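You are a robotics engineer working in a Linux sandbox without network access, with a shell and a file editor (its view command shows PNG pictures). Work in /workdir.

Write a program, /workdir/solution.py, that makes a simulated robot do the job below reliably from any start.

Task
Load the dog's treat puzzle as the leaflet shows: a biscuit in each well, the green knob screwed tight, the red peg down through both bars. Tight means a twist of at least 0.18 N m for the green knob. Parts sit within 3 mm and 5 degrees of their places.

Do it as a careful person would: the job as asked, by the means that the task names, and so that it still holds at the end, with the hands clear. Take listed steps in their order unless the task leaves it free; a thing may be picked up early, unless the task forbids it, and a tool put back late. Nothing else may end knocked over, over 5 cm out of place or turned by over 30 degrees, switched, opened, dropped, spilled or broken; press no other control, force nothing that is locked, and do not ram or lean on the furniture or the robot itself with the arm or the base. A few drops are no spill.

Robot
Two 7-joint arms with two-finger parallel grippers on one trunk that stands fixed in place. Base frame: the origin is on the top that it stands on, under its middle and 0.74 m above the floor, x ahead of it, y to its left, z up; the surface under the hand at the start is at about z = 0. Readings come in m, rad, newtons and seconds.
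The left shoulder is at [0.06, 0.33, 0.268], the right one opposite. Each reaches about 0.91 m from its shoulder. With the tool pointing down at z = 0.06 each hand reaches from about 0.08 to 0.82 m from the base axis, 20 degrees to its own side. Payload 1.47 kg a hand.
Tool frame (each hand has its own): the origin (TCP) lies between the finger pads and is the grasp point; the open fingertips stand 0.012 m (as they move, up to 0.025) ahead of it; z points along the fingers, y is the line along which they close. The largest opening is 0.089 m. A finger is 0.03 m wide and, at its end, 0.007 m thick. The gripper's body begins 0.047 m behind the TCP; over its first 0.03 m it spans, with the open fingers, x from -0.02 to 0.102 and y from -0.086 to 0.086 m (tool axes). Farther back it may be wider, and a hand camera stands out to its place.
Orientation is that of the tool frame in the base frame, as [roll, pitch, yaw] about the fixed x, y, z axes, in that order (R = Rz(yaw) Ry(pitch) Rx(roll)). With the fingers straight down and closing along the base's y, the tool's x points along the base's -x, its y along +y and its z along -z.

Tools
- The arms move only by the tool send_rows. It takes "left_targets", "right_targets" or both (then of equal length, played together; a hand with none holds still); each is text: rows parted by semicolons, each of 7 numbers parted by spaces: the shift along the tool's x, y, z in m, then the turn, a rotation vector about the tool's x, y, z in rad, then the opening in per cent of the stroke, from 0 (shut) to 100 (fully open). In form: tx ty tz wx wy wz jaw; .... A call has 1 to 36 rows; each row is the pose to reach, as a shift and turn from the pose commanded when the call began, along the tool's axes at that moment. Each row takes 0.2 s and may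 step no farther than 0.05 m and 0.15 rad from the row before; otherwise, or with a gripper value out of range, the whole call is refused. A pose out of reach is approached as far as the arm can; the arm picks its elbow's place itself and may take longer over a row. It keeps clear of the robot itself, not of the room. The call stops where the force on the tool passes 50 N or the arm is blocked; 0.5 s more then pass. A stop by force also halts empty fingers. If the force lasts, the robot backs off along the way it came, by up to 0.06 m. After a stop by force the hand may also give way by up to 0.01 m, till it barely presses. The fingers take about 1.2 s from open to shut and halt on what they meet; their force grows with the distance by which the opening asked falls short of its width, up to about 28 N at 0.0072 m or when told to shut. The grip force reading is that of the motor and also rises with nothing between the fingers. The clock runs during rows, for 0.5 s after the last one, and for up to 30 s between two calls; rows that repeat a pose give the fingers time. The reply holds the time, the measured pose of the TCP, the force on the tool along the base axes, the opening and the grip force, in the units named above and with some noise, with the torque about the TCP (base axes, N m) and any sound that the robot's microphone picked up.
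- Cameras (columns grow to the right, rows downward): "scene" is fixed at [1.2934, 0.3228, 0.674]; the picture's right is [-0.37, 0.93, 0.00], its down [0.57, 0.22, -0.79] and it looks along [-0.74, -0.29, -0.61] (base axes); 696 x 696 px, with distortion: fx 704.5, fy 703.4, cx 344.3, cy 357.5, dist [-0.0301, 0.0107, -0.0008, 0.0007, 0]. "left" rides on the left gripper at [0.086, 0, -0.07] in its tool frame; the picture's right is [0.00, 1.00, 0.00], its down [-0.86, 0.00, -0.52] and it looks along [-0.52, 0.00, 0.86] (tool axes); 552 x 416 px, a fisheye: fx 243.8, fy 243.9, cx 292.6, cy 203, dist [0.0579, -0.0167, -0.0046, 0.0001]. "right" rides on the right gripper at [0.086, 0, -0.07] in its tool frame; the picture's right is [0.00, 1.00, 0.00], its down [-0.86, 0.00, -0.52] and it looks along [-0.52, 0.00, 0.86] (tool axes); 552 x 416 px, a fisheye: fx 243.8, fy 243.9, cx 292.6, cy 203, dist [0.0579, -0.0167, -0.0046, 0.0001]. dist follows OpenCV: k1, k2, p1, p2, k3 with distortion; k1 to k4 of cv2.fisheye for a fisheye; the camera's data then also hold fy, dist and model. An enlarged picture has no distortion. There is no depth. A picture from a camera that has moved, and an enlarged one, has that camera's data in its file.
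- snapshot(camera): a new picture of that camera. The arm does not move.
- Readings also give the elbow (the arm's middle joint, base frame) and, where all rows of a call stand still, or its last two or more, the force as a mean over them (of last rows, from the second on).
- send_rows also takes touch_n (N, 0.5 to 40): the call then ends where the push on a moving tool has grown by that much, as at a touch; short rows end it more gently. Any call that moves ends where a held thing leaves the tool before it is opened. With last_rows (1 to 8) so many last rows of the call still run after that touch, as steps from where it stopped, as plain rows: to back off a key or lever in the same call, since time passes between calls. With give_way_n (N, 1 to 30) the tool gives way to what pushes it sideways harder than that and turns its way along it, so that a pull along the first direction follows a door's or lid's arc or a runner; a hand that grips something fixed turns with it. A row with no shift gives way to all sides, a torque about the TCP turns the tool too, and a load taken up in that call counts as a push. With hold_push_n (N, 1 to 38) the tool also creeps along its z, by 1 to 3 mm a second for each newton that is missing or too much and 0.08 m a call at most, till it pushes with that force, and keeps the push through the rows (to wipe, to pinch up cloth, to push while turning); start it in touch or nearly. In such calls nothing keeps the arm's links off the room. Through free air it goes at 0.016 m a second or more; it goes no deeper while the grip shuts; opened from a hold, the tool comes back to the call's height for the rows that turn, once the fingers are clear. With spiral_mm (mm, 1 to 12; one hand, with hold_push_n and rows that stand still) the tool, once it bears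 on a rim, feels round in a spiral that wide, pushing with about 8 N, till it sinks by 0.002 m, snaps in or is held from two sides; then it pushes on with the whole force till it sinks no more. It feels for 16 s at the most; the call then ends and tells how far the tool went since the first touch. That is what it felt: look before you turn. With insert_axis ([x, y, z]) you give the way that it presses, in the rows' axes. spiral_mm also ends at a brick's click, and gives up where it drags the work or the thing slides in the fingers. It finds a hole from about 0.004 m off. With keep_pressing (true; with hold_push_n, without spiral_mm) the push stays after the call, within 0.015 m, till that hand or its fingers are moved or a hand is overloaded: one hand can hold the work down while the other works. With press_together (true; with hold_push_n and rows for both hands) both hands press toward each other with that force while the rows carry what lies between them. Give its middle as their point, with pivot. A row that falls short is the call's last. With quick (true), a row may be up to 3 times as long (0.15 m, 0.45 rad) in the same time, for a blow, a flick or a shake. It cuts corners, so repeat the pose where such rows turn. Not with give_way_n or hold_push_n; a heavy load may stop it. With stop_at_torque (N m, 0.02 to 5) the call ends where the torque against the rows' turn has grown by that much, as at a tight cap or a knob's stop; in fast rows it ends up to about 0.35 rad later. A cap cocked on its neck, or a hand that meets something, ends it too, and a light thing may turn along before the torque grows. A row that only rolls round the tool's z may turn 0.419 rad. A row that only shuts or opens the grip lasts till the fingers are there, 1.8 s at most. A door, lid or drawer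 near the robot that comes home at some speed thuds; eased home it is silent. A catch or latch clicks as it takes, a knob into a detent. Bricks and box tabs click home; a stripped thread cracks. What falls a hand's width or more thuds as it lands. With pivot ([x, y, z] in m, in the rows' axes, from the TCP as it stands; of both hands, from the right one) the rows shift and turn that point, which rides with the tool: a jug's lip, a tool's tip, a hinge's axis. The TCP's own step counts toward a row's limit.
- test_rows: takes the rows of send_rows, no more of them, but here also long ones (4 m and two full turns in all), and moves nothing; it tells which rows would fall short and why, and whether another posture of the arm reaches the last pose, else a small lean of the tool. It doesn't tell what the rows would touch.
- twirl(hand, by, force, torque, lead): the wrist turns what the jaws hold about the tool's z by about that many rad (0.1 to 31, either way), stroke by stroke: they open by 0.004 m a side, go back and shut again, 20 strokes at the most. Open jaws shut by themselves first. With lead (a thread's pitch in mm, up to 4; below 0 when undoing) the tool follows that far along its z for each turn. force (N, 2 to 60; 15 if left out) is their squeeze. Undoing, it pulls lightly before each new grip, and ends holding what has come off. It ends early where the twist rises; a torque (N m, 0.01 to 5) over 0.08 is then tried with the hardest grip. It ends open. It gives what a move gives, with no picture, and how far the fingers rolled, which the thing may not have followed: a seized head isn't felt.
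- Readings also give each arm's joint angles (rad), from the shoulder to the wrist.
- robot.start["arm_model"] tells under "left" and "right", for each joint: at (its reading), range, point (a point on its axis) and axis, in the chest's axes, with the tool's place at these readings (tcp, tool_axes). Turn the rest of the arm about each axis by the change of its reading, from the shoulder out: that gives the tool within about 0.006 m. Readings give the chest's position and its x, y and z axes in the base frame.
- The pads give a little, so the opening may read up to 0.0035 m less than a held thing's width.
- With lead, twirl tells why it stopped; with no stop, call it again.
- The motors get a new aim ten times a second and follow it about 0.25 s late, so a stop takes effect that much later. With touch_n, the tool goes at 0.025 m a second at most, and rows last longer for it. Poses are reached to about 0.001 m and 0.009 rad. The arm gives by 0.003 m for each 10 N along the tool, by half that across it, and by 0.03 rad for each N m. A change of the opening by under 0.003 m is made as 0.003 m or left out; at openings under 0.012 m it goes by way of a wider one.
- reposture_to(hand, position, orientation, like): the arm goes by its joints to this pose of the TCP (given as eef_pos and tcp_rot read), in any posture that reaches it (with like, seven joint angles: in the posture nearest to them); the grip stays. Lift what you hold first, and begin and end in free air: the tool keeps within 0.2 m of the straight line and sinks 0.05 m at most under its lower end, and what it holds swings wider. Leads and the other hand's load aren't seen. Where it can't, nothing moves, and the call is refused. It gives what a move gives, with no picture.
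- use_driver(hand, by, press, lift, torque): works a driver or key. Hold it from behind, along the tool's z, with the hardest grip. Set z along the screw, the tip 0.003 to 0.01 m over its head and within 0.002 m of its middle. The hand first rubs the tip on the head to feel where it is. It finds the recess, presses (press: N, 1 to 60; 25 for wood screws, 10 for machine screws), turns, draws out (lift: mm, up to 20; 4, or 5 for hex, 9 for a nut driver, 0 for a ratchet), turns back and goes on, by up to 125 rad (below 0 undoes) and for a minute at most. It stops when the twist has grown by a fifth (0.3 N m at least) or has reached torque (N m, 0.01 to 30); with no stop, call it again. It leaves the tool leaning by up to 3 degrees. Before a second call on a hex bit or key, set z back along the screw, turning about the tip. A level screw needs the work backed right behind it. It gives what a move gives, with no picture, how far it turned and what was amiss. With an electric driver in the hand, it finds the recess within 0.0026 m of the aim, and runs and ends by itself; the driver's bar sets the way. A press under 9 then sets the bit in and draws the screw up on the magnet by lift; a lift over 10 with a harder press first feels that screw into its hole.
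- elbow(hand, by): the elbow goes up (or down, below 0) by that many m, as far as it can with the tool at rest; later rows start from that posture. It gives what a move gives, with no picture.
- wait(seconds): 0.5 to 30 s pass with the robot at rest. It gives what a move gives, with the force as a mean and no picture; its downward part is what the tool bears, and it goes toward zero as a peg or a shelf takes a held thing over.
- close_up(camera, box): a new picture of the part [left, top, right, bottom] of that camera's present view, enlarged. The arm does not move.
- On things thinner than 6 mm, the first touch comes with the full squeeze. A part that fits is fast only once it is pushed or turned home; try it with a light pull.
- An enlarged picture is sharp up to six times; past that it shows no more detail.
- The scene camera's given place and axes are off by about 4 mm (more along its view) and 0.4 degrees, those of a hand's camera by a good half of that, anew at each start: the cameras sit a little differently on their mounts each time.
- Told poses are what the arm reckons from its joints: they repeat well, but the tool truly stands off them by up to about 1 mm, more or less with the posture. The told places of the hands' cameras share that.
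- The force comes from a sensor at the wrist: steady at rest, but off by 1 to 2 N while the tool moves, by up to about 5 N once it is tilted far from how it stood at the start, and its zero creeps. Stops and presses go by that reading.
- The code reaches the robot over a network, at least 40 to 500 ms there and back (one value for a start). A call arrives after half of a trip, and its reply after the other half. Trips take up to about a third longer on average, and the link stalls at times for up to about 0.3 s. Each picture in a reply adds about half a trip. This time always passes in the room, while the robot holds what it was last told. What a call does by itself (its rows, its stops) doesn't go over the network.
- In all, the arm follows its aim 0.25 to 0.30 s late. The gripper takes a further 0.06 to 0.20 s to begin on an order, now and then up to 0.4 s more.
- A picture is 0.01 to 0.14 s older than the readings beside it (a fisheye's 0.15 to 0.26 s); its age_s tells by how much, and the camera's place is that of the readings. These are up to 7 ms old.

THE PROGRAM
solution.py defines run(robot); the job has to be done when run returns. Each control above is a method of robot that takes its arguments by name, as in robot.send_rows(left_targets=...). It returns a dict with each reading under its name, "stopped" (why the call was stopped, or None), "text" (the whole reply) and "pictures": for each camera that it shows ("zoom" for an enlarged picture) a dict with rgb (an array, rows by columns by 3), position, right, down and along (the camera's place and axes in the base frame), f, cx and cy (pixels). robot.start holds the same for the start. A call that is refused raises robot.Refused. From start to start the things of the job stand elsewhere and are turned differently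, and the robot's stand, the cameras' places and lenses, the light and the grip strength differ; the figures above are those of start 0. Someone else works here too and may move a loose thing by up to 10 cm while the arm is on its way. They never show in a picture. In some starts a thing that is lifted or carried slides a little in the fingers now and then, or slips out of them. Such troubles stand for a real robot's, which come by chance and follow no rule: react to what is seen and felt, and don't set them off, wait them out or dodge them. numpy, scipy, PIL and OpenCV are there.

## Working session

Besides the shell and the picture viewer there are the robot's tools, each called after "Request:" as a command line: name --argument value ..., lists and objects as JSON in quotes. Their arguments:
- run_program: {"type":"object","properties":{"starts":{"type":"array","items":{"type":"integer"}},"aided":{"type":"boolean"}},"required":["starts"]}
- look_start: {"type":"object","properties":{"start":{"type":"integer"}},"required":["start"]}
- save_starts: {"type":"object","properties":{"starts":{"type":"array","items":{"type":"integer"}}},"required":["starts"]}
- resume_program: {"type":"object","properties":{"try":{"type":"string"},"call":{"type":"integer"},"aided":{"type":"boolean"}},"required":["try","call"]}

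Start 0 reads:
clock: 0.0
left_eef_pos: [0.3459, 0.1828, 0.3366]
left_tcp_rot: [3.141, 0.0, 3.14]
left_contact_force: [0.1, 0.0, -0.1]
left_moment: [-0.01, 0.01, 0.0]
left_finger_gap: 0.0887
left_gripper_force: 0.1
left_joint angles: [0.92, -0.571, -0.325, 2.218, -0.175, 1.471, -2.482]
left_elbow: [0.0031, 0.4331, 0.5409]
right_eef_pos: [0.417, -0.2007, 0.2522]
right_tcp_rot: [3.139, 0.0, 3.138]
right_contact_force: [-0.1, -0.1, 0.0]
right_moment: [0.01, -0.01, 0.0]
right_finger_gap: 0.0887
right_gripper_force: 0.0
right_joint angles: [1.145, -0.429, -0.696, 2.285, -0.286, 1.206, -2.541]
right_elbow: [0.0548, -0.421, 0.5512]
chest position: [0.0, -0.0001, 0.268]
chest axes: [[1.0, -0.0002, 0.0], [0.0002, 1.0, 0.0], [0.0, 0.0, 1.0]]
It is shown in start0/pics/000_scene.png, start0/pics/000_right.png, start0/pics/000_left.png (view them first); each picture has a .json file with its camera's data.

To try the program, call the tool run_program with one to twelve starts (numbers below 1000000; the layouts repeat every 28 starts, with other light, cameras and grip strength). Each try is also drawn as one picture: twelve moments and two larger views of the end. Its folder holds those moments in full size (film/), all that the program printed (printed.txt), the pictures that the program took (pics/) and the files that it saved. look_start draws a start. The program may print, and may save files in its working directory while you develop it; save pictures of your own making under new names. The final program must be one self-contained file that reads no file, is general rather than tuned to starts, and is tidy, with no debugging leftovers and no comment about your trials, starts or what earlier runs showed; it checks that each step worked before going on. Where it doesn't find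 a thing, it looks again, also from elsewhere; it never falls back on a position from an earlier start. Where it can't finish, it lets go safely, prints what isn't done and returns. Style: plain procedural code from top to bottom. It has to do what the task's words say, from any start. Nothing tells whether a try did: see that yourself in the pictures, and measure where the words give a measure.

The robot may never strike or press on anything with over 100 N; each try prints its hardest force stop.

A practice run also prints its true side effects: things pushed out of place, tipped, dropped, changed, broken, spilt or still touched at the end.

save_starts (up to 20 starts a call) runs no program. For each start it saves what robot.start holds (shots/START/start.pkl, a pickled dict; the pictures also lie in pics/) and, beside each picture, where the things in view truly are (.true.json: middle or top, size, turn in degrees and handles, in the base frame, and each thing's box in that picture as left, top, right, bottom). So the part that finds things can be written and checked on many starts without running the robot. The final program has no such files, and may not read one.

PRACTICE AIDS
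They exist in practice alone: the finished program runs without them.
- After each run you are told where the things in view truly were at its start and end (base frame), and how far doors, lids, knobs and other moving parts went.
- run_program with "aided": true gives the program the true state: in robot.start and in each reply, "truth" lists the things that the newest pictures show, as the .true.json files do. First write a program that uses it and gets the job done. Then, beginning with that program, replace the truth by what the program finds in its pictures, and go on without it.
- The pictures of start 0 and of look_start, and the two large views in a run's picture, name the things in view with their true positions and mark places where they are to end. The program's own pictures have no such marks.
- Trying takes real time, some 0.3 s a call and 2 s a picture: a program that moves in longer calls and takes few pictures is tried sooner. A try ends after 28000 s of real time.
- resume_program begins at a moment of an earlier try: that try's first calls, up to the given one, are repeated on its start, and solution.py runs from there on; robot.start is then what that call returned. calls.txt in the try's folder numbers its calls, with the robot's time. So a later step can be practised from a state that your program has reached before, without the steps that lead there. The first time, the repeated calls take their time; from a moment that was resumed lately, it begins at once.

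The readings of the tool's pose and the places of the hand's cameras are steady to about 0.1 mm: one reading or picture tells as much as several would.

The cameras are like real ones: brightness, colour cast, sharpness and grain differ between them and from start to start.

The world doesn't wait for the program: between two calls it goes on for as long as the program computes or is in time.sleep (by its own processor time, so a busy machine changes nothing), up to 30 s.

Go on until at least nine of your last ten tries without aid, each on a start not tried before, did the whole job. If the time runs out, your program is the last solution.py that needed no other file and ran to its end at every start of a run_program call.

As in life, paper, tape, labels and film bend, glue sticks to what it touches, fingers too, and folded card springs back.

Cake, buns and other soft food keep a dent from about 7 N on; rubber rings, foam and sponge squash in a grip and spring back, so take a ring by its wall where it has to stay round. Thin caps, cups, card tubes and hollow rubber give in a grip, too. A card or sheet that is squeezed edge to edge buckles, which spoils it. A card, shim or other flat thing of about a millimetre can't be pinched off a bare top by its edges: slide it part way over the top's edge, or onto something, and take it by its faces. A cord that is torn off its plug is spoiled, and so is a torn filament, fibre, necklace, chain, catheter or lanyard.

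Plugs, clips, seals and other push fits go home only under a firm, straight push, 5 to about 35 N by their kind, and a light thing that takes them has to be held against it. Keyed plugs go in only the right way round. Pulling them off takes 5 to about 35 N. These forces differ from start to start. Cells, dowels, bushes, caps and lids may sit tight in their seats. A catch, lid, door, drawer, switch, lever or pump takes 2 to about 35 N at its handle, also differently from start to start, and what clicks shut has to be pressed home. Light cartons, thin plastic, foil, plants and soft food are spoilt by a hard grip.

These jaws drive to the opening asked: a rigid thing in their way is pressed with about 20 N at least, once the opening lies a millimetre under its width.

```bash
cd /workdir; ls -laR . | head -50; for f in start0/pics/*.json; do echo $f; cat $f; echo; done; nproc; free -g; python3 -V
```

```text
.:
total 16
drwxr-xr-x  4 agent agent 4096 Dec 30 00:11 .
drwxr-xr-x 22 root  root  4096 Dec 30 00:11 ..
drwxr-xr-x  2 agent agent 4096 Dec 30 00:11 pics
drwxr-xr-x  3 agent agent 4096 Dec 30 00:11 start0

./pics:
total 8
drwxr-xr-x 2 agent agent 4096 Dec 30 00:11 .
drwxr-xr-x 4 agent agent 4096 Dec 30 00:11 ..

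./start0:
total 12
drwxr-xr-x 3 agent agent 4096 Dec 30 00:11 .
drwxr-xr-x 4 agent agent 4096 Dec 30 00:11 ..
drwxr-xr-x 2 agent agent 4096 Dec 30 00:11 pics

./start0/pics:
total 1384
drwxr-xr-x 2 agent agent   4096 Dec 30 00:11 .
drwxr-xr-x 3 agent agent   4096 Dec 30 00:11 ..
-rw-r--r-- 1 agent agent    271 Jan  1  1970 000_left.json
-rw-r--r-- 1 agent agent 313039 Jan  1  1970 000_left.png
-rw-r--r-- 1 agent agent    269 Jan  1  1970 000_right.json
-rw-r--r-- 1 agent agent 371878 Jan  1  1970 000_right.png
-rw-r--r-- 1 agent agent    274 Jan  1  1970 000_scene.json
-rw-r--r-- 1 agent agent 707235 Jan  1  1970 000_scene.png
start0/pics/000_left.json
{"position": [0.2601, 0.183, 0.4068], "right": [0.0017, 1.0, -0.0002], "down": [0.856, -0.0014, 0.5171], "along": [0.5171, -0.0011, -0.856], "f": 243.8, "cx": 292.6, "cy": 203.0, "fy": 243.9, "dist": [0.0579, -0.0167, -0.0046, 0.0001], "model": "fisheye", "age_s": 0.232}
start0/pics/000_right.json
{"position": [0.3309, -0.2018, 0.3234], "right": [0.0038, 1.0, 0.0042], "down": [0.856, -0.0054, 0.517], "along": [0.517, 0.0017, -0.856], "f": 243.8, "cx": 292.6, "cy": 203.0, "fy": 243.9, "dist": [0.0579, -0.0167, -0.0046, 0.0001], "model": "fisheye", "age_s": 0.186}
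start0/pics/000_scene.json
{"position": [1.2934, 0.3228, 0.674], "right": [-0.367, 0.9302, 0.0], "down": [0.569, 0.2245, -0.7911], "along": [-0.7359, -0.2903, -0.6117], "f": 704.5, "cx": 344.3, "cy": 357.5, "fy": 703.4, "dist": [-0.0301, 0.0107, -0.0008, 0.0007, 0], "model": "radial", "age_s": 0.122}
2
               total        used        free      shared  buff/cache   available
Mem:               3           0           3           0           0           3
Swap:              0           0           0
Python 3.13.15
```

View /workdir/start0/pics/000_scene.png

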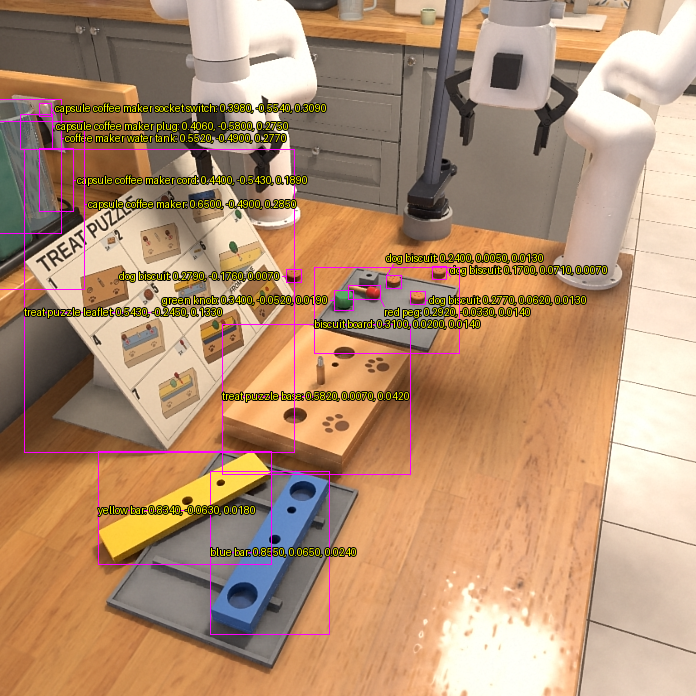

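View /workdir/start0/pics/000_right.png

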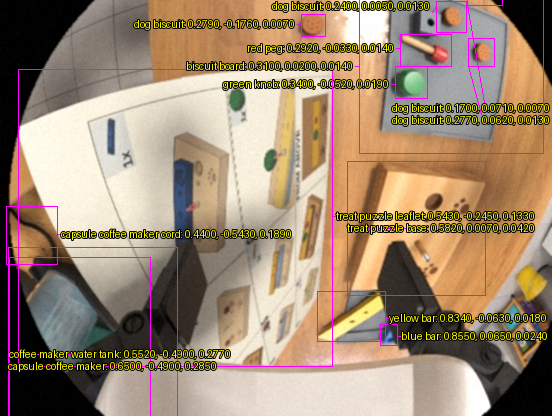

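View /workdir/start0/pics/000_left.png

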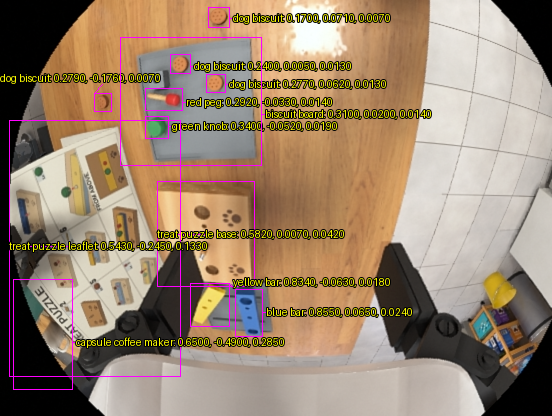

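Request:
save_starts --starts '[0,1,2,3,4,5,6,7,8,9,10,11,12,13]'

```text
shots/0: start.pkl, pics/000_scene.true.json, pics/000_right.true.json, pics/000_left.true.json
shots/1: start.pkl, pics/000_scene.true.json, pics/000_right.true.json, pics/000_left.true.json
shots/2: start.pkl, pics/000_scene.true.json, pics/000_right.true.json, pics/000_left.true.json
shots/3: start.pkl, pics/000_scene.true.json, pics/000_right.true.json, pics/000_left.true.json
shots/4: start.pkl, pics/000_scene.true.json, pics/000_right.true.json, pics/000_left.true.json
shots/5: start.pkl, pics/000_scene.true.json, pics/000_right.true.json, pics/000_left.true.json
shots/6: start.pkl, pics/000_scene.true.json, pics/000_right.true.json, pics/000_left.true.json
shots/7: start.pkl, pics/000_scene.true.json, pics/000_right.true.json, pics/000_left.true.json
shots/8: start.pkl, pics/000_scene.true.json, pics/000_right.true.json, pics/000_left.true.json
shots/9: start.pkl, pics/000_scene.true.json, pics/000_right.true.json, pics/000_left.true.json
shots/10: start.pkl, pics/000_scene.true.json, pics/000_right.true.json, pics/000_left.true.json
shots/11: start.pkl, pics/000_scene.true.json, pics/000_right.true.json, pics/000_left.true.json
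shots/12: start.pkl, pics/000_scene.true.json, pics/000_right.true.json, pics/000_left.true.json
shots/13: start.pkl, pics/000_scene.true.json, pics/000_right.true.json, pics/000_left.true.json
```

```bash
cd /workdir; ls -R shots | head -40; cat shots/0/pics/*scene*.true.json
```

```text
shots:
0
1
10
11
12
13
2
3
4
5
6
7
8
9

shots/0:
pics
start.pkl

shots/0/pics:
000_left.json
000_left.png
000_left.true.json
000_right.json
000_right.png
000_right.true.json
000_scene.json
000_scene.png
000_scene.true.json

shots/1:
pics
start.pkl

shots/1/pics:
000_left.json
000_left.png
000_left.true.json
000_right.json
{"time_s": 0.0, "things": [{"name": "treat puzzle base", "centre": [0.582, 0.007, 0.042], "size": [0.24, 0.18, 0.084], "yaw": 176.0, "tilt": 0, "foot_top_z": [0.0, 0.084], "box": [222, 324, 410, 474]}, {"name": "blue bar", "centre": [0.855, 0.065, 0.024], "size": [0.21, 0.046, 0.02], "yaw": 180.0, "tilt": 0, "foot_top_z": [0.014, 0.034], "box": [210, 471, 329, 634]}, {"name": "yellow bar", "centre": [0.834, -0.063, 0.018], "size": [0.21, 0.046, 0.012], "yaw": 148.0, "tilt": 3, "foot_top_z": [0.008, 0.029], "box": [98, 451, 271, 564]}, {"name": "dog biscuit", "centre": [0.279, -0.176, 0.007], "size": [0.026, 0.026, 0.013], "yaw": -161.0, "tilt": 0, "foot_top_z": [0.0, 0.013], "box": [286, 269, 301, 282]}, {"name": "dog biscuit", "centre": [0.17, 0.071, 0.007], "size": [0.026, 0.026, 0.013], "yaw": 119.0, "tilt": 0, "foot_top_z": [0.0, 0.013], "box": [432, 266, 446, 279]}, {"name": "dog biscuit", "centre": [0.24, 0.005, 0.013], "size": [0.026, 0.026, 0.013], "yaw": -149.0, "tilt": 0, "foot_top_z": [0.006, 0.019], "box": [386, 275, 401, 288]}, {"name": "dog biscuit", "centre": [0.277, 0.062, 0.013], "size": [0.026, 0.026, 0.013], "yaw": -180.0, "tilt": 0, "foot_top_z":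 [0.006, 0.019], "box": [410, 291, 425, 304]}, {"name": "red peg", "centre": [0.292, -0.033, 0.014], "size": [0.02, 0.02, 0.066], "yaw": 166.0, "tilt": 83, "foot_top_z": [0.0, 0.028], "box": [348, 285, 380, 299]}, {"name": "green knob", "centre": [0.34, -0.052, 0.019], "size": [0.034, 0.034, 0.025], "yaw": -165.0, "tilt": 0, "foot_top_z": [0.006, 0.031], "box": [334, 290, 353, 310]}, {"name": "treat puzzle leaflet", "centre": [0.543, -0.245, 0.133], "size": [0.42, 0.193, 0.265], "yaw": -179.0, "tilt": 0, "foot_top_z": [0.0, 0.265], "box": [24, 149, 294, 452]}, {"name": "coffee maker water tank", "centre": [0.552, -0.49, 0.277], "size": [0.096, 0.092, 0.17], "yaw": 90.0, "tilt": 0, "foot_top_z": [0.192, 0.362], "box": [-15, 99, 61, 233]}, {"name": "biscuit board", "centre": [0.31, 0.02, 0.014], "size": [0.2, 0.2, 0.028], "yaw": 180.0, "tilt": 0, "foot_top_z": [0.0, 0.028], "box": [314, 267, 459, 353]}, {"name": "capsule coffee maker cord", "centre": [0.44, -0.543, 0.189], "corners": [[0.498, -0.49, 0.185], [0.472, -0.484, 0.176], [0.405, -0.578, 0.24], [0.416, -0.586, 0.191]], "top_z": 0.246, "box": [39, 148, 73, 211]}, {"name": "capsule coffee maker socket switch", "centre": [0.398, -0.554, 0.309], "handles": [[0.401, -0.554, 0.309]], "moves": "turns", "axis": [0.0, 1.0, 0.0], "pivot": [0.394, -0.554, 0.31], "now": 9.0, "shut_open": [-9.0, 9.0], "box": [39, 103, 51, 116]}, {"name": "capsule coffee maker", "centre": [0.65, -0.49, 0.285], "size": [0.124, 0.3, 0.23], "yaw": 90.0, "tilt": 0, "foot_top_z": [0.17, 0.401], "box": [-15, 121, 84, 289]}, {"name": "capsule coffee maker plug", "centre": [0.406, -0.58, 0.275], "size": [0.047, 0.045, 0.022], "yaw": 90.0, "tilt": 90, "foot_top_z": [0.252, 0.297], "box": [20, 114, 52, 149]}]}
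```

Request:
save_starts --starts '[14,15,16,17,18,19,20,21,22,23,24,25,26,27,28,29]'

```text
shots/14: start.pkl, pics/000_scene.true.json, pics/000_right.true.json, pics/000_left.true.json
start 15: the simulator could not run this start; take another
shots/16: start.pkl, pics/000_scene.true.json, pics/000_right.true.json, pics/000_left.true.json
shots/17: start.pkl, pics/000_scene.true.json, pics/000_right.true.json, pics/000_left.true.json
shots/18: start.pkl, pics/000_scene.true.json, pics/000_right.true.json, pics/000_left.true.json
shots/19: start.pkl, pics/000_scene.true.json, pics/000_right.true.json, pics/000_left.true.json
shots/20: start.pkl, pics/000_scene.true.json, pics/000_right.true.json, pics/000_left.true.json
shots/21: start.pkl, pics/000_scene.true.json, pics/000_right.true.json, pics/000_left.true.json
shots/22: start.pkl, pics/000_scene.true.json, pics/000_right.true.json, pics/000_left.true.json
shots/23: start.pkl, pics/000_scene.true.json, pics/000_right.true.json, pics/000_left.true.json
shots/24: start.pkl, pics/000_scene.true.json, pics/000_right.true.json, pics/000_left.true.json
shots/25: start.pkl, pics/000_scene.true.json, pics/000_right.true.json, pics/000_left.true.json
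shots/26: start.pkl, pics/000_scene.true.json, pics/000_right.true.json, pics/000_left.true.json
shots/27: start.pkl, pics/000_scene.true.json, pics/000_right.true.json, pics/000_left.true.json
shots/28: start.pkl, pics/000_scene.true.json, pics/000_right.true.json, pics/000_left.true.json
shots/29: start.pkl, pics/000_scene.true.json, pics/000_right.true.json, pics/000_left.true.json
```

```bash
cd /workdir; mkdir -p w; cat > w/mont.py <<'E'
import sys
from PIL import Image
def mont(files,out,cols,scale=1.0):
    ims=[Image.open(f).convert('RGB') for f in files]
    w=int(max(i.width for i in ims)*scale);h=int(max(i.height for i in ims)*scale)
    rows=(len(ims)+cols-1)//cols
    M=Image.new('RGB',(w*cols,h*rows))
    for k,i in enumerate(ims):
        M.paste(i.resize((int(i.width*scale),int(i.height*scale)),Image.LANCZOS),((k%cols)*w,(k//cols)*h))
    M.save(out)
if __name__=='__main__':
    mont(sys.argv[4:],sys.argv[1],int(sys.argv[2]),float(sys.argv[3]))
E
python3 w/mont.py w/m.png 3 0.85 shots/{0,1,2,3,4,5}/pics/000_scene.png
python3 - <<'E'
import pickle,json
s=pickle.load(open('shots/0/start.pkl','rb'))
for k,v in s.items():
    if k=='pictures':
        for c,p in v.items(): print(c,{a:(b if a!='rgb' else b.shape) for a,b in p.items()})
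    else: print(k,repr(v))
E
```

```text
stopped None
text 'clock: 0.0\nleft_eef_pos: [0.3459, 0.1828, 0.3366]\nleft_tcp_rot: [3.141, 0.0, 3.14]\nleft_contact_force: [0.1, 0.0, -0.1]\nleft_moment: [-0.01, 0.01, 0.0]\nleft_finger_gap: 0.0887\nleft_gripper_force: 0.1\nleft_joint angles: [0.92, -0.571, -0.325, 2.218, -0.175, 1.471, -2.482]\nleft_elbow: [0.0031, 0.4331, 0.5409]\nright_eef_pos: [0.417, -0.2007, 0.2522]\nright_tcp_rot: [3.139, 0.0, 3.138]\nright_contact_force: [-0.1, -0.1, 0.0]\nright_moment: [0.01, -0.01, 0.0]\nright_finger_gap: 0.0887\nright_gripper_force: 0.0\nright_joint angles: [1.145, -0.429, -0.696, 2.285, -0.286, 1.206, -2.541]\nright_elbow: [0.0548, -0.421, 0.5512]\nchest position: [0.0, -0.0001, 0.268]\nchest axes: [[1.0, -0.0002, 0.0], [0.0002, 1.0, 0.0], [0.0, 0.0, 1.0]]'
clock 0.0
left_eef_pos [0.3459, 0.1828, 0.3366]
left_tcp_rot [3.141, 0.0, 3.14]
left_contact_force [0.1, 0.0, -0.1]
left_moment [-0.01, 0.01, 0.0]
left_finger_gap 0.0887
left_gripper_force 0.1
left_joint angles [0.92, -0.571, -0.325, 2.218, -0.175, 1.471, -2.482]
left_elbow [0.0031, 0.4331, 0.5409]
right_eef_pos [0.417, -0.2007, 0.2522]
right_tcp_rot [3.139, 0.0, 3.138]
right_contact_force [-0.1, -0.1, 0.0]
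right_moment [0.01, -0.01, 0.0]
right_finger_gap 0.0887
right_gripper_force 0.0
right_joint angles [1.145, -0.429, -0.696, 2.285, -0.286, 1.206, -2.541]
right_elbow [0.0548, -0.421, 0.5512]
chest position [0.0, -0.0001, 0.268]
chest axes [[1.0, -0.0002, 0.0], [0.0002, 1.0, 0.0], [0.0, 0.0, 1.0]]
scene {'position': array([1.2934, 0.3228, 0.674 ]), 'right': array([-0.367 ,  0.9302,  0.    ]), 'down': array([ 0.569 ,  0.2245, -0.7911]), 'along': array([-0.7359, -0.2903, -0.6117]), 'f': 704.5, 'cx': 344.3, 'cy': 357.5, 'fy': 703.4, 'dist': array([-0.0301,  0.0107, -0.0008,  0.0007,  0.    ]), 'model': 'radial', 'age_s': 0.122, 'rgb': (696, 696, 3)}
right {'position': array([ 0.3309, -0.2018,  0.3234]), 'right': array([0.0038, 1.    , 0.0042]), 'down': array([ 0.856 , -0.0054,  0.517 ]), 'along': array([ 0.517 ,  0.0017, -0.856 ]), 'f': 243.8, 'cx': 292.6, 'cy': 203.0, 'fy': 243.9, 'dist': array([ 0.0579, -0.0167, -0.0046,  0.0001]), 'model': 'fisheye', 'age_s': 0.186, 'rgb': (416, 552, 3)}
left {'position': array([0.2601, 0.183 , 0.4068]), 'right': array([ 1.7e-03,  1.0e+00, -2.0e-04]), 'down': array([ 0.856 , -0.0014,  0.5171]), 'along': array([ 0.5171, -0.0011, -0.856 ]), 'f': 243.8, 'cx': 292.6, 'cy': 203.0, 'fy': 243.9, 'dist': array([ 0.0579, -0.0167, -0.0046,  0.0001]), 'model': 'fisheye', 'age_s': 0.232, 'rgb': (416, 552, 3)}
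arm_model {'left': {'at': [0.91909, -0.57125, -0.32463, 2.21849, -0.17401, 1.47184, -2.48186], 'range': [[-3.05433, 3.05433], [-2.02458, 2.05949], [-3.05433, 3.05433], [-0.05236, 3.15905], [-3.05433, 3.05433], [-1.65806, 3.10669], [-3.05433, 3.05433]], 'point': [[0.06, 0.33, 0.0], [0.06, 0.33, 0.0], [-0.0361, 0.4559, 0.2465], [0.0026, 0.4328, 0.2734], [0.286, 0.2297, 0.3155], [0.286, 0.2297, 0.3155], [0.3459, 0.183, 0.2185]], 'axis': [[0.0, 0.0, -1.0], [0.795, 0.6066, 0.0], [0.3279, -0.4298, -0.8413], [0.5907, 0.7882, -0.1724], [-0.7858, 0.6106, 0.099], [0.6135, 0.7897, -0.0002], [0.0003, 0.0001, 1.0]], 'slides': [False, False, False, False, False, False, False], 'tcp': [0.3459, 0.183, 0.0687], 'tool_axes': [[-1.0, 0.0007, 0.0003], [0.0007, 1.0, -0.0001], [-0.0003, -0.0001, -1.0]]}, 'right': {'at': [1.14424, -0.42848, -0.69691, 2.28499, -0.28571, 1.20585, -2.54102], 'range': [[-3.05433, 3.05433], [-2.02458, 2.05949], [-3.05433, 3.05433], [-0.05236, 3.15905], [-3.05433, 3.05433], [-1.65806, 3.10669], [-3.05433, 3.05433]], 'point': [[0.06, -0.33, 0.0], [0.06, -0.33, 0.0], [0.0096, -0.4408, 0.2665], [0.0555, -0.4214, 0.2833], [0.3542, -0.2443, 0.2311], [0.3542, -0.2443, 0.2311], [0.417, -0.2012, 0.1343]], 'axis': [[0.0, 0.0, 1.0], [-0.9104, 0.4137, 0.0], [-0.1719, -0.3783, 0.9096], [-0.4566, 0.8487, 0.2667], [0.7722, 0.527, -0.355], [-0.5627, 0.8267, 0.0033], [-0.0002, 0.0039, -1.0]], 'slides': [False, False, False, False, False, False, False], 'tcp': [0.417, -0.2006, -0.0155], 'tool_axes': [[-1.0, 0.0029, 0.0002], [0.0029, 1.0, 0.0039], [-0.0002, 0.0039, -1.0]]}}
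```

View /workdir/w/m.png

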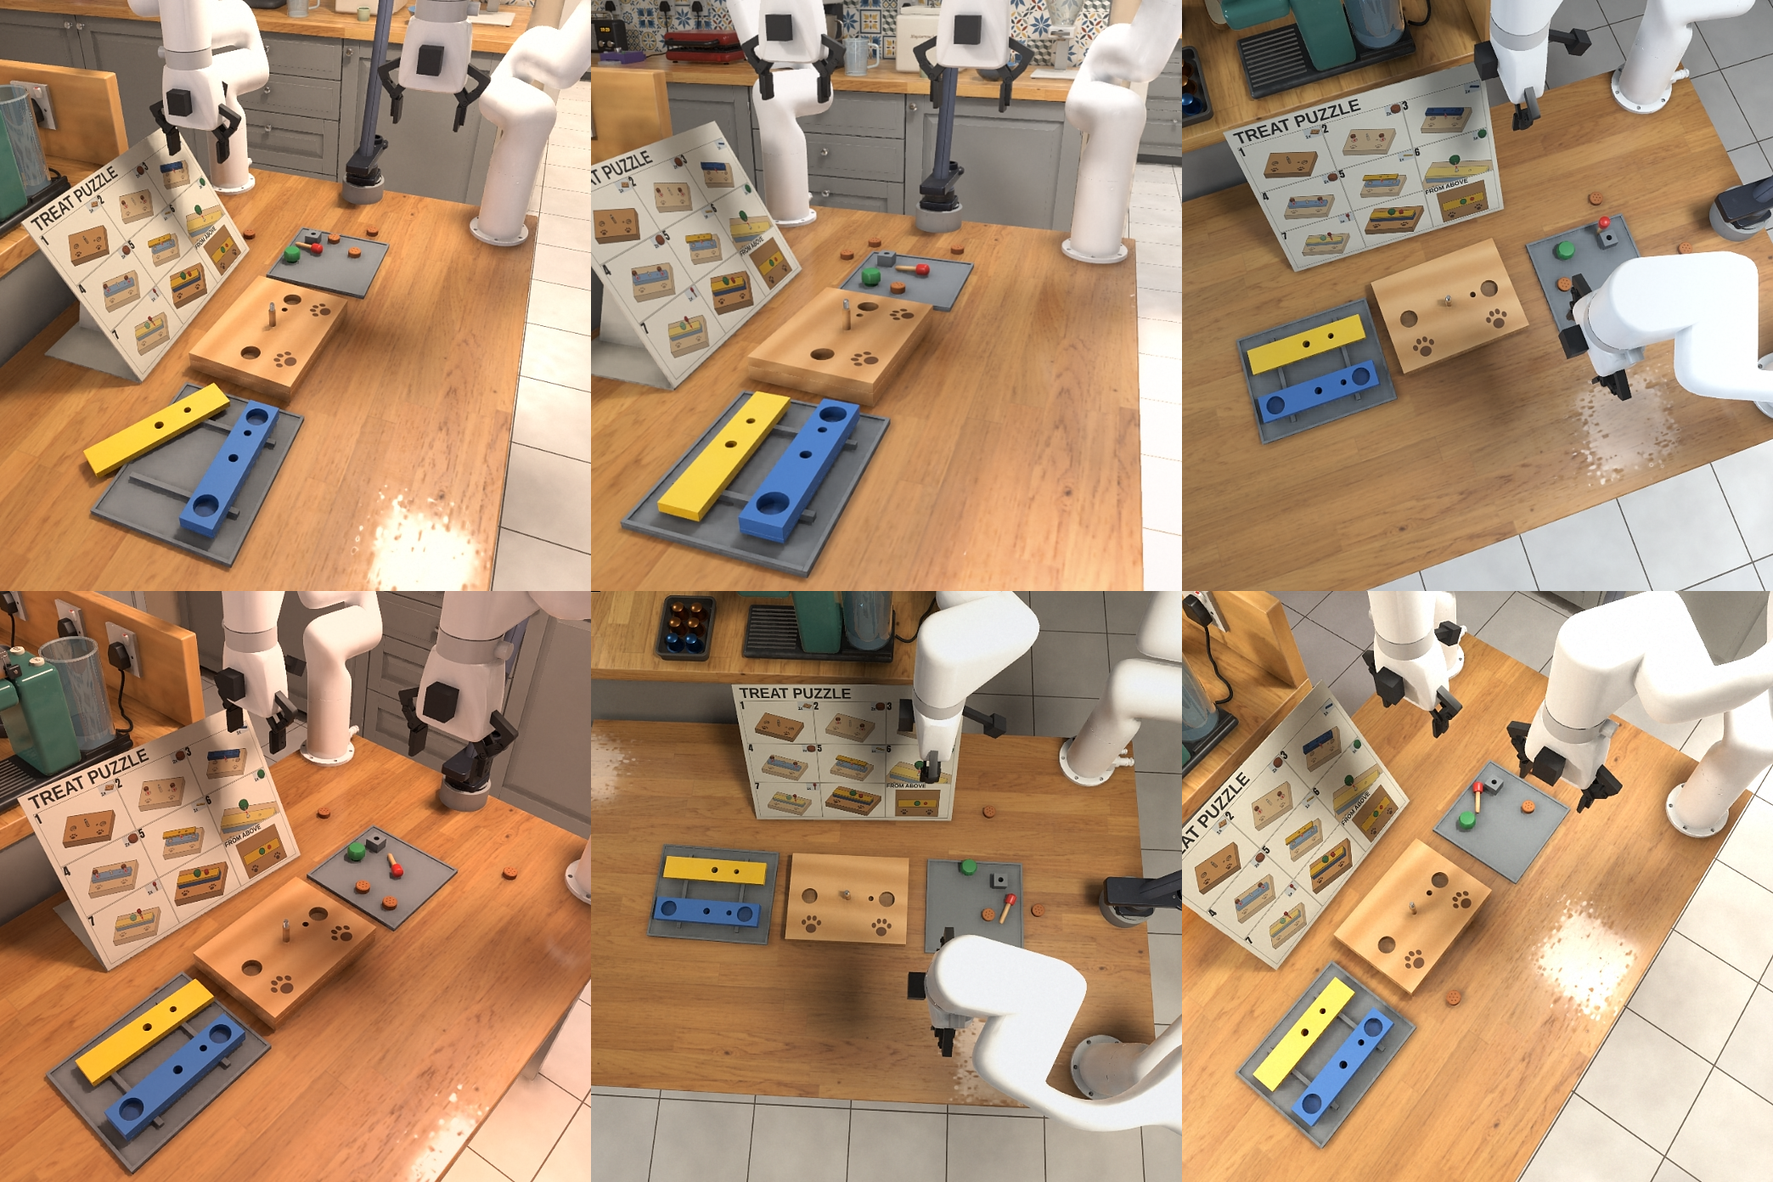

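```bash
cd /workdir; python3 - <<'E'
import json,glob,pickle,os
import numpy as np
for s in range(30):
    if not os.path.exists(f'shots/{s}/start.pkl'): continue
    T={}
    for c in ['scene','left','right']:
        for t in json.load(open(f'shots/{s}/pics/000_{c}.true.json'))['things']:
            T[(t['name'],tuple(t.get('centre',[])))]=t
    st=pickle.load(open(f'shots/{s}/start.pkl','rb'))
    print('==',s,'L',st['left_eef_pos'],'R',st['right_eef_pos'],'cam',st['pictures']['scene']['position'],st['pictures']['scene']['f'])
    o=[]
    for (n,c),t in sorted(T.items()):
        if 'coffee' in n or 'caps' in n: continue
        o.append(f"{n.split()[0] if n.split()[0] in('blue','yellow','red','green') else n.split()[-1][:4]} {c[0]:.3f},{c[1]:.3f},{c[2]:.3f} y{t.get('yaw'):.0f}"+(f" t{t['tilt']}" if t.get('tilt') else ''))
    print('  '+' | '.join(o))
E
```

```text
== 0 L [0.3459, 0.1828, 0.3366] R [0.417, -0.2007, 0.2522] cam [1.2934 0.3228 0.674 ] 704.5
  boar 0.310,0.020,0.014 y180 | blue 0.855,0.065,0.024 y180 | bisc 0.170,0.071,0.007 y119 | bisc 0.240,0.005,0.013 y-149 | bisc 0.277,0.062,0.013 y-180 | bisc 0.279,-0.176,0.007 y-161 | green 0.340,-0.052,0.019 y-165 | red 0.292,-0.033,0.014 y166 t83 | base 0.582,0.007,0.042 y176 | leaf 0.543,-0.245,0.133 y-179 | yellow 0.834,-0.063,0.018 y148 t3
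== 1 L [0.3699, 0.1275, 0.327] R [0.3582, -0.1576, 0.3238] cam [1.384  0.3216 0.4888] 804.3
  boar 0.310,0.020,0.014 y180 | blue 0.855,0.065,0.024 y180 | bisc 0.146,0.074,0.007 y-124 | bisc 0.160,-0.092,0.007 y-95 | bisc 0.240,-0.121,0.007 y-175 | bisc 0.370,0.020,0.013 y180 | green 0.355,-0.033,0.019 y73 | red 0.286,0.022,0.014 y170 t83 | base 0.581,0.008,0.042 y176 | leaf 0.540,-0.269,0.133 y-179 | yellow 0.855,-0.025,0.020 y180
== 2 L [0.43, 0.1706, 0.2637] R [0.4066, -0.2209, 0.2921] cam [0.6375 0.2516 1.0643] 690.9
  boar 0.310,0.020,0.014 y180 | blue 0.855,0.065,0.024 y180 | bisc 0.123,0.029,0.007 y6 | bisc 0.246,-0.125,0.007 y7 | bisc 0.370,0.020,0.013 y180 | bisc 0.370,0.080,0.013 y180 | green 0.345,-0.040,0.019 y180 | red 0.269,-0.056,0.039 y122 | base 0.587,-0.009,0.042 y-178 | leaf 0.632,-0.264,0.133 y179 | yellow 0.855,-0.025,0.020 y180
== 3 L [0.3679, 0.1343, 0.3314] R [0.4272, -0.1777, 0.2715] cam [1.0488 0.4901 0.8115] 744.2
  boar 0.310,0.020,0.014 y180 | blue 0.838,0.069,0.024 y180 | bisc 0.151,0.195,0.007 y-34 | bisc 0.246,-0.178,0.007 y47 | bisc 0.370,0.020,0.013 y180 | bisc 0.370,0.080,0.013 y180 | green 0.309,-0.044,0.019 y94 | red 0.284,0.026,0.014 y142 t83 | base 0.570,0.020,0.042 y180 | leaf 0.575,-0.242,0.133 y175 | yellow 0.822,-0.021,0.020 y176
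== 4 L [0.4022, 0.2285, 0.3043] R [0.4299, -0.1731, 0.2923] cam [0.4882 0.3027 1.1251] 655.3
  boar 0.310,0.020,0.014 y180 | blue 0.854,0.060,0.024 y178 | bisc 0.157,0.161,0.007 y-24 | bisc 0.179,0.022,0.007 y135 | bisc 0.279,-0.194,0.007 y7 | bisc 0.283,0.037,0.013 y111 | green 0.325,-0.061,0.019 y-81 | red 0.245,0.022,0.014 y-23 t83 | base 0.570,0.020,0.042 y180 | leaf 0.574,-0.259,0.133 y-178 | yellow 0.851,-0.030,0.020 y178
== 5 L [0.3694, 0.1312, 0.3281] R [0.3728, -0.12, 0.3057] cam [0.7989 0.2797 1.0496] 685.0
  boar 0.310,0.020,0.014 y-180 | blue 0.860,0.070,0.024 y178 | bisc 0.117,-0.004,0.007 y108 | bisc 0.174,0.005,0.007 y-59 | bisc 0.260,0.049,0.013 y-66 | bisc 0.657,0.151,0.007 y157 | green 0.359,-0.031,0.019 y-45 | red 0.302,-0.046,0.014 y-57 t83 | base 0.576,0.003,0.042 y179 | leaf 0.597,-0.245,0.133 y-178 | yellow 0.857,-0.020,0.020 y178
== 6 L [0.3688, 0.1312, 0.341] R [0.4236, -0.1857, 0.2843] cam [0.8043 0.344  0.9913] 657.6
  boar 0.310,0.020,0.014 y180 | blue 0.839,0.079,0.024 y-3 | bisc 0.229,0.001,0.013 y178 | bisc 0.287,-0.104,0.007 y17 | bisc 0.310,0.080,0.013 y180 | bisc 0.370,0.020,0.013 y180 | green 0.312,-0.041,0.019 y72 | red 0.277,0.022,0.014 y51 t83 | base 0.580,-0.010,0.042 y177 | leaf 0.594,-0.237,0.133 y175 | yellow 0.858,-0.024,0.020 y-179
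== 7 L [0.356, 0.1628, 0.3406] R [0.3726, -0.1202, 0.3373] cam [0.8564 0.3004 1.0411] 686.9
  boar 0.310,0.020,0.014 y180 | blue 0.855,0.065,0.024 y180 | bisc 0.139,0.091,0.007 y-13 | bisc 0.142,-0.037,0.007 y-10 | bisc 0.168,0.141,0.007 y-123 | bisc 0.370,0.020,0.013 y180 | green 0.345,-0.040,0.019 y180 | red 0.294,-0.058,0.014 y-59 t83 | base 0.587,0.002,0.042 y-175 | leaf 0.551,-0.249,0.133 y-178 | yellow 0.855,-0.025,0.020 y180
== 8 L [0.4241, 0.1854, 0.2992] R [0.4169, -0.2006, 0.2592] cam [0.8152 0.2668 1.0517] 764.4
  boar 0.310,0.020,0.014 y180 | blue 0.848,0.052,0.024 y-179 | bisc 0.105,0.014,0.007 y-170 | bisc 0.171,0.049,0.007 y69 | bisc 0.292,-0.143,0.007 y179 | bisc 0.370,0.020,0.013 y180 | green 0.345,-0.040,0.019 y180 | red 0.284,0.026,0.014 y-12 t83 | base 0.572,0.002,0.042 y-179 | leaf 0.575,-0.274,0.133 y-179 | yellow 0.849,-0.068,0.018 y148 t2
== 9 L [0.3776, 0.1042, 0.3375] R [0.3588, -0.1564, 0.335] cam [0.6728 0.386  1.0251] 701.3
  boar 0.310,0.020,0.014 y180 | blue 0.832,0.050,0.024 y-7 | bisc 0.133,0.033,0.007 y57 | bisc 0.243,0.091,0.013 y-79 | bisc 0.270,-0.096,0.007 y-63 | bisc 0.370,0.020,0.013 y180 | green 0.345,-0.040,0.019 y180 | red 0.292,-0.022,0.014 y-5 t83 | base 0.583,-0.010,0.042 y-176 | leaf 0.648,-0.257,0.133 y-177 | yellow 0.832,-0.054,0.020 y175
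== 10 L [0.4173, 0.2001, 0.2807] R [0.371, -0.1258, 0.3502] cam [0.8034 0.2408 1.0653] 681.7
  boar 0.310,0.020,0.014 y180 | blue 0.831,0.075,0.024 y165 | bisc 0.123,0.061,0.007 y-152 | bisc 0.370,0.020,0.013 y180 | bisc 0.370,0.080,0.013 y180 | bisc 0.603,0.145,0.007 y13 | green 0.345,-0.040,0.019 y180 | red 0.260,-0.035,0.039 y180 | base 0.570,0.020,0.042 y180 | leaf 0.548,-0.273,0.133 y170 | yellow 0.856,-0.025,0.020 y-180
== 11 L [0.3768, 0.1048, 0.336] R [0.4112, -0.2127, 0.303] cam [1.0379 0.5386 0.7836] 658.5
  boar 0.310,0.020,0.014 y180 | blue 0.855,0.065,0.024 y180 | bisc 0.250,0.023,0.013 y-110 | bisc 0.264,0.087,0.013 y-2 | bisc 0.280,0.256,0.007 y120 | bisc 0.329,-0.145,0.007 y45 | green 0.345,-0.040,0.019 y180 | red 0.292,-0.023,0.014 y-7 t83 | base 0.572,0.001,0.042 y-179 | leaf 0.659,-0.256,0.133 y-177 | yellow 0.820,-0.037,0.020 y172
== 12 L [0.3635, 0.1445, 0.3621] R [0.4061, -0.2221, 0.3219] cam [ 1.2864 -0.3668  0.577 ] 726.1
  boar 0.310,0.020,0.014 y180 | blue 0.860,0.064,0.024 y178 | bisc 0.139,0.067,0.007 y-13 | bisc 0.169,-0.134,0.007 y-129 | bisc 0.370,0.080,0.013 y180 | bisc 0.374,-0.024,0.013 y-19 | green 0.311,-0.047,0.019 y159 | red 0.260,-0.035,0.039 y180 | base 0.581,0.008,0.042 y177 | leaf 0.710,0.068,0.109 y163 t84 | yellow 0.856,-0.026,0.020 y178
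== 13 L [0.4371, 0.1525, 0.2815] R [0.4082, -0.2182, 0.2551] cam [0.7827 0.3041 1.0252] 714.6
  boar 0.310,0.020,0.014 y180 | blue 0.855,0.062,0.024 y178 | bisc 0.144,0.116,0.007 y-109 | bisc 0.173,-0.047,0.007 y-78 | bisc 0.370,0.020,0.013 y180 | bisc 0.670,0.151,0.007 y142 | green 0.309,-0.036,0.019 y-113 | red 0.271,0.025,0.014 y129 t83 | base 0.579,0.007,0.042 y-178 | leaf 0.587,-0.262,0.133 y177 | yellow 0.852,-0.028,0.020 y178
== 14 L [0.4372, 0.1523, 0.2724] R [0.3583, -0.158, 0.341] cam [1.0962 0.3688 0.869 ] 718.4
  boar 0.310,0.020,0.014 y180 | blue 0.855,0.065,0.024 y180 | bisc 0.173,0.217,0.007 y-54 | bisc 0.286,-0.206,0.007 y23 | bisc 0.370,0.020,0.013 y180 | bisc 0.661,0.147,0.007 y81 | green 0.345,-0.040,0.019 y180 | red 0.287,0.014,0.014 y-180 t83 | base 0.570,0.020,0.042 y180 | leaf 0.582,-0.248,0.133 y177 | yellow 0.814,-0.069,0.018 y14 t14
== 16 L [0.3566, 0.1612, 0.3203] R [0.4451, -0.2393, 0.2704] cam [1.2019 0.3454 0.7393] 734.1
  boar 0.310,0.020,0.014 y180 | blue 0.849,0.065,0.024 y-177 | bisc 0.128,0.008,0.007 y-62 | bisc 0.194,0.039,0.007 y-52 | bisc 0.370,0.020,0.013 y180 | bisc 0.370,0.080,0.013 y180 | green 0.312,-0.030,0.019 y30 | red 0.260,-0.035,0.039 y180 | base 0.573,0.010,0.042 y-178 | leaf 0.629,-0.276,0.133 y180 | yellow 0.854,-0.025,0.020 y-177
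== 17 L [0.4792, 0.1329, 0.2628] R [0.3551, -0.1641, 0.3388] cam [0.4144 0.3038 1.0529] 667.6
  boar 0.310,0.020,0.014 y-180 | blue 0.844,0.065,0.024 y-172 | bisc 0.132,0.026,0.007 y23 | bisc 0.247,0.075,0.013 y-8 | bisc 0.345,-0.234,0.007 y-89 | bisc 0.370,0.080,0.013 y-180 | green 0.310,-0.045,0.019 y139 | red 0.260,-0.035,0.039 y180 | base 0.570,0.020,0.042 y180 | leaf 0.693,-0.266,0.133 y-180 | yellow 0.835,-0.064,0.019 y-10 t2
== 18 L [0.3696, 0.1309, 0.3448] R [0.4191, -0.1951, 0.3059] cam [0.6691 0.2752 1.0442] 709.5
  boar 0.310,0.020,0.014 y180 | blue 0.841,0.052,0.024 y-179 | bisc 0.159,0.007,0.007 y129 | bisc 0.163,-0.087,0.007 y18 | bisc 0.355,-0.125,0.007 y-95 | bisc 0.370,0.020,0.013 y180 | green 0.346,-0.024,0.019 y93 | red 0.293,-0.018,0.014 y-119 t83 | base 0.577,0.012,0.042 y-179 | leaf 0.623,-0.244,0.133 y-177 | yellow 0.842,-0.038,0.020 y-179
== 19 L [0.4117, 0.2114, 0.2728] R [0.4102, -0.2146, 0.276] cam [1.2436 0.3682 0.6613] 735.2
  boar 0.310,0.020,0.014 y180 | blue 0.853,0.053,0.024 y174 | bisc 0.127,0.090,0.007 y-120 | bisc 0.144,-0.023,0.007 y143 | bisc 0.172,-0.155,0.007 y84 | bisc 0.246,0.033,0.013 y126 | green 0.345,-0.040,0.019 y180 | red 0.291,-0.048,0.014 y139 t83 | base 0.570,0.020,0.042 y180 | leaf 0.596,-0.240,0.133 y-175 | yellow 0.844,-0.036,0.020 y174
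== 20 L [0.3768, 0.108, 0.3376] R [0.4314, -0.1694, 0.2709] cam [0.6707 0.3577 1.035 ] 704.4
  boar 0.310,0.020,0.014 y180 | blue 0.855,0.065,0.024 y180 | bisc 0.139,0.007,0.007 y-125 | bisc 0.357,-0.101,0.007 y59 | bisc 0.370,0.020,0.013 y180 | bisc 0.639,0.137,0.007 y-54 | green 0.345,-0.040,0.019 y180 | red 0.294,-0.047,0.014 y32 t83 | base 0.577,0.003,0.042 y-179 | leaf 0.551,-0.247,0.133 y179 | yellow 0.855,-0.025,0.020 y180
== 21 L [0.4288, 0.1734, 0.2941] R [0.4597, -0.2142, 0.271] cam [0.6077 0.2647 1.0692] 677.4
  boar 0.310,0.020,0.014 y180 | blue 0.855,0.065,0.024 y180 | bisc 0.118,0.017,0.007 y137 | bisc 0.296,-0.196,0.007 y130 | bisc 0.330,-0.118,0.007 y-12 | bisc 0.370,0.020,0.013 y180 | green 0.345,-0.040,0.019 y180 | red 0.260,-0.035,0.039 y180 | base 0.584,-0.006,0.042 y-174 | leaf 0.592,-0.251,0.133 y175 | yellow 0.855,-0.025,0.020 y180
== 22 L [0.3671, 0.1348, 0.34] R [0.3417, -0.1924, 0.3403] cam [0.7272 0.348  1.0325] 666.0
  boar 0.310,0.020,0.014 y180 | blue 0.860,0.057,0.024 y176 | bisc 0.169,-0.118,0.007 y-55 | bisc 0.237,0.046,0.013 y113 | bisc 0.370,0.020,0.013 y180 | bisc 0.370,0.080,0.013 y180 | green 0.345,-0.040,0.019 y180 | red 0.298,-0.010,0.014 y78 t83 | base 0.589,-0.002,0.042 y179 | leaf 0.571,-0.258,0.133 y176 | yellow 0.854,-0.033,0.020 y176
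== 23 L [0.4312, 0.1681, 0.29] R [0.3641, -0.144, 0.3552] cam [0.6453 0.2619 1.0796] 663.7
  boar 0.310,0.020,0.014 y180 | blue 0.859,0.068,0.024 y178 | bisc 0.144,-0.137,0.007 y156 | bisc 0.286,-0.197,0.007 y-40 | bisc 0.358,-0.181,0.007 y-156 | bisc 0.370,0.020,0.013 y180 | green 0.277,0.025,0.019 y79 | red 0.260,-0.035,0.039 y180 | base 0.581,0.006,0.042 y178 | leaf 0.640,-0.255,0.133 y-177 | yellow 0.828,-0.035,0.020 y-7
== 24 L [0.4319, 0.1657, 0.2991] R [0.356, -0.1627, 0.3223] cam [1.4816 0.4647 0.9041] 914.2
  boar 0.310,0.020,0.014 y180 | blue 0.847,0.056,0.024 y178 | bisc 0.154,0.109,0.007 y58 | bisc 0.171,-0.046,0.007 y55 | bisc 0.264,0.088,0.013 y159 | bisc 0.370,0.020,0.013 y180 | green 0.345,-0.040,0.019 y180 | red 0.269,-0.067,0.014 y-96 t83 | base 0.575,-0.015,0.042 y-177 | leaf 0.615,-0.271,0.133 y-180 | yellow 0.844,-0.034,0.020 y178
== 25 L [0.3515, 0.1729, 0.3421] R [0.3682, -0.1328, 0.3223] cam [0.7368 0.2956 1.0373] 642.7
  boar 0.310,0.020,0.014 y180 | blue 0.860,0.061,0.024 y-180 | bisc 0.244,0.051,0.013 y-132 | bisc 0.328,-0.148,0.007 y-86 | bisc 0.370,0.020,0.013 y180 | bisc 0.370,0.080,0.013 y180 | green 0.345,-0.040,0.019 y180 | red 0.260,-0.056,0.039 y25 | base 0.579,-0.005,0.042 y-180 | leaf 0.657,-0.247,0.133 y-175 | yellow 0.854,-0.003,0.020 y-179
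== 26 L [0.4204, 0.1933, 0.266] R [0.3576, -0.1588, 0.3518] cam [0.3779 0.2782 1.0577] 677.8
  boar 0.310,0.020,0.014 y-180 | blue 0.821,0.079,0.024 y-25 | bisc 0.154,-0.089,0.007 y68 | bisc 0.310,0.080,0.013 y-180 | bisc 0.317,-0.209,0.007 y-80 | bisc 0.370,0.020,0.013 y-180 | green 0.345,-0.040,0.019 y-180 | red 0.273,-0.060,0.016 y-31 t79 | base 0.570,0.020,0.042 y180 | leaf 0.565,-0.259,0.133 y178 | yellow 0.855,-0.025,0.020 y-180
== 27 L [0.412, 0.2127, 0.3259] R [0.3689, -0.1327, 0.3119] cam [0.3349 0.3215 1.0815] 606.4
  boar 0.310,0.020,0.014 y180 | blue 0.840,0.068,0.024 y-178 | bisc 0.133,0.115,0.007 y73 | bisc 0.239,0.031,0.013 y-20 | bisc 0.301,-0.127,0.007 y-131 | bisc 0.370,0.020,0.013 y180 | green 0.290,-0.062,0.019 y-147 | red 0.281,-0.003,0.014 y31 t83 | base 0.570,0.020,0.042 y180 | leaf 0.564,-0.265,0.133 y179 | yellow 0.833,-0.063,0.018 y156 t2
== 28 L [0.4072, 0.2194, 0.3172] R [0.3688, -0.1308, 0.3192] cam [0.5196 0.2874 1.0778] 613.7
  boar 0.310,0.020,0.014 y180 | blue 0.855,0.065,0.024 y180 | bisc 0.170,0.071,0.007 y119 | bisc 0.240,0.005,0.013 y-149 | bisc 0.277,0.062,0.013 y-180 | bisc 0.279,-0.176,0.007 y-161 | green 0.340,-0.052,0.019 y-165 | red 0.292,-0.033,0.014 y166 t83 | base 0.582,0.007,0.042 y176 | leaf 0.537,-0.250,0.133 y-180 | yellow 0.834,-0.063,0.018 y148 t3
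== 29 L [0.426, 0.1812, 0.27] R [0.4152, -0.2027, 0.2916] cam [1.5629 0.481  0.8465] 914.2
  boar 0.310,0.020,0.014 y180 | blue 0.855,0.065,0.024 y180 | bisc 0.146,0.074,0.007 y-124 | bisc 0.160,-0.092,0.007 y-95 | bisc 0.240,-0.122,0.007 y-175 | bisc 0.370,0.020,0.013 y180 | green 0.355,-0.033,0.019 y73 | red 0.286,0.022,0.014 y170 t83 | base 0.581,0.008,0.042 y176 | leaf 0.540,-0.269,0.133 y-179 | yellow 0.855,-0.025,0.020 y180
```

```bash
cd /workdir; python3 w/mont.py w/m.png 4 0.65 shots/{6,7,8,9,10,11,12,13,14,16,17,18}/pics/000_scene.png; python3 w/mont.py w/m2.png 4 0.65 shots/{19,20,21,22,23,24,25,26,27,28,29}/pics/000_scene.png
```

```text
(no output)
```

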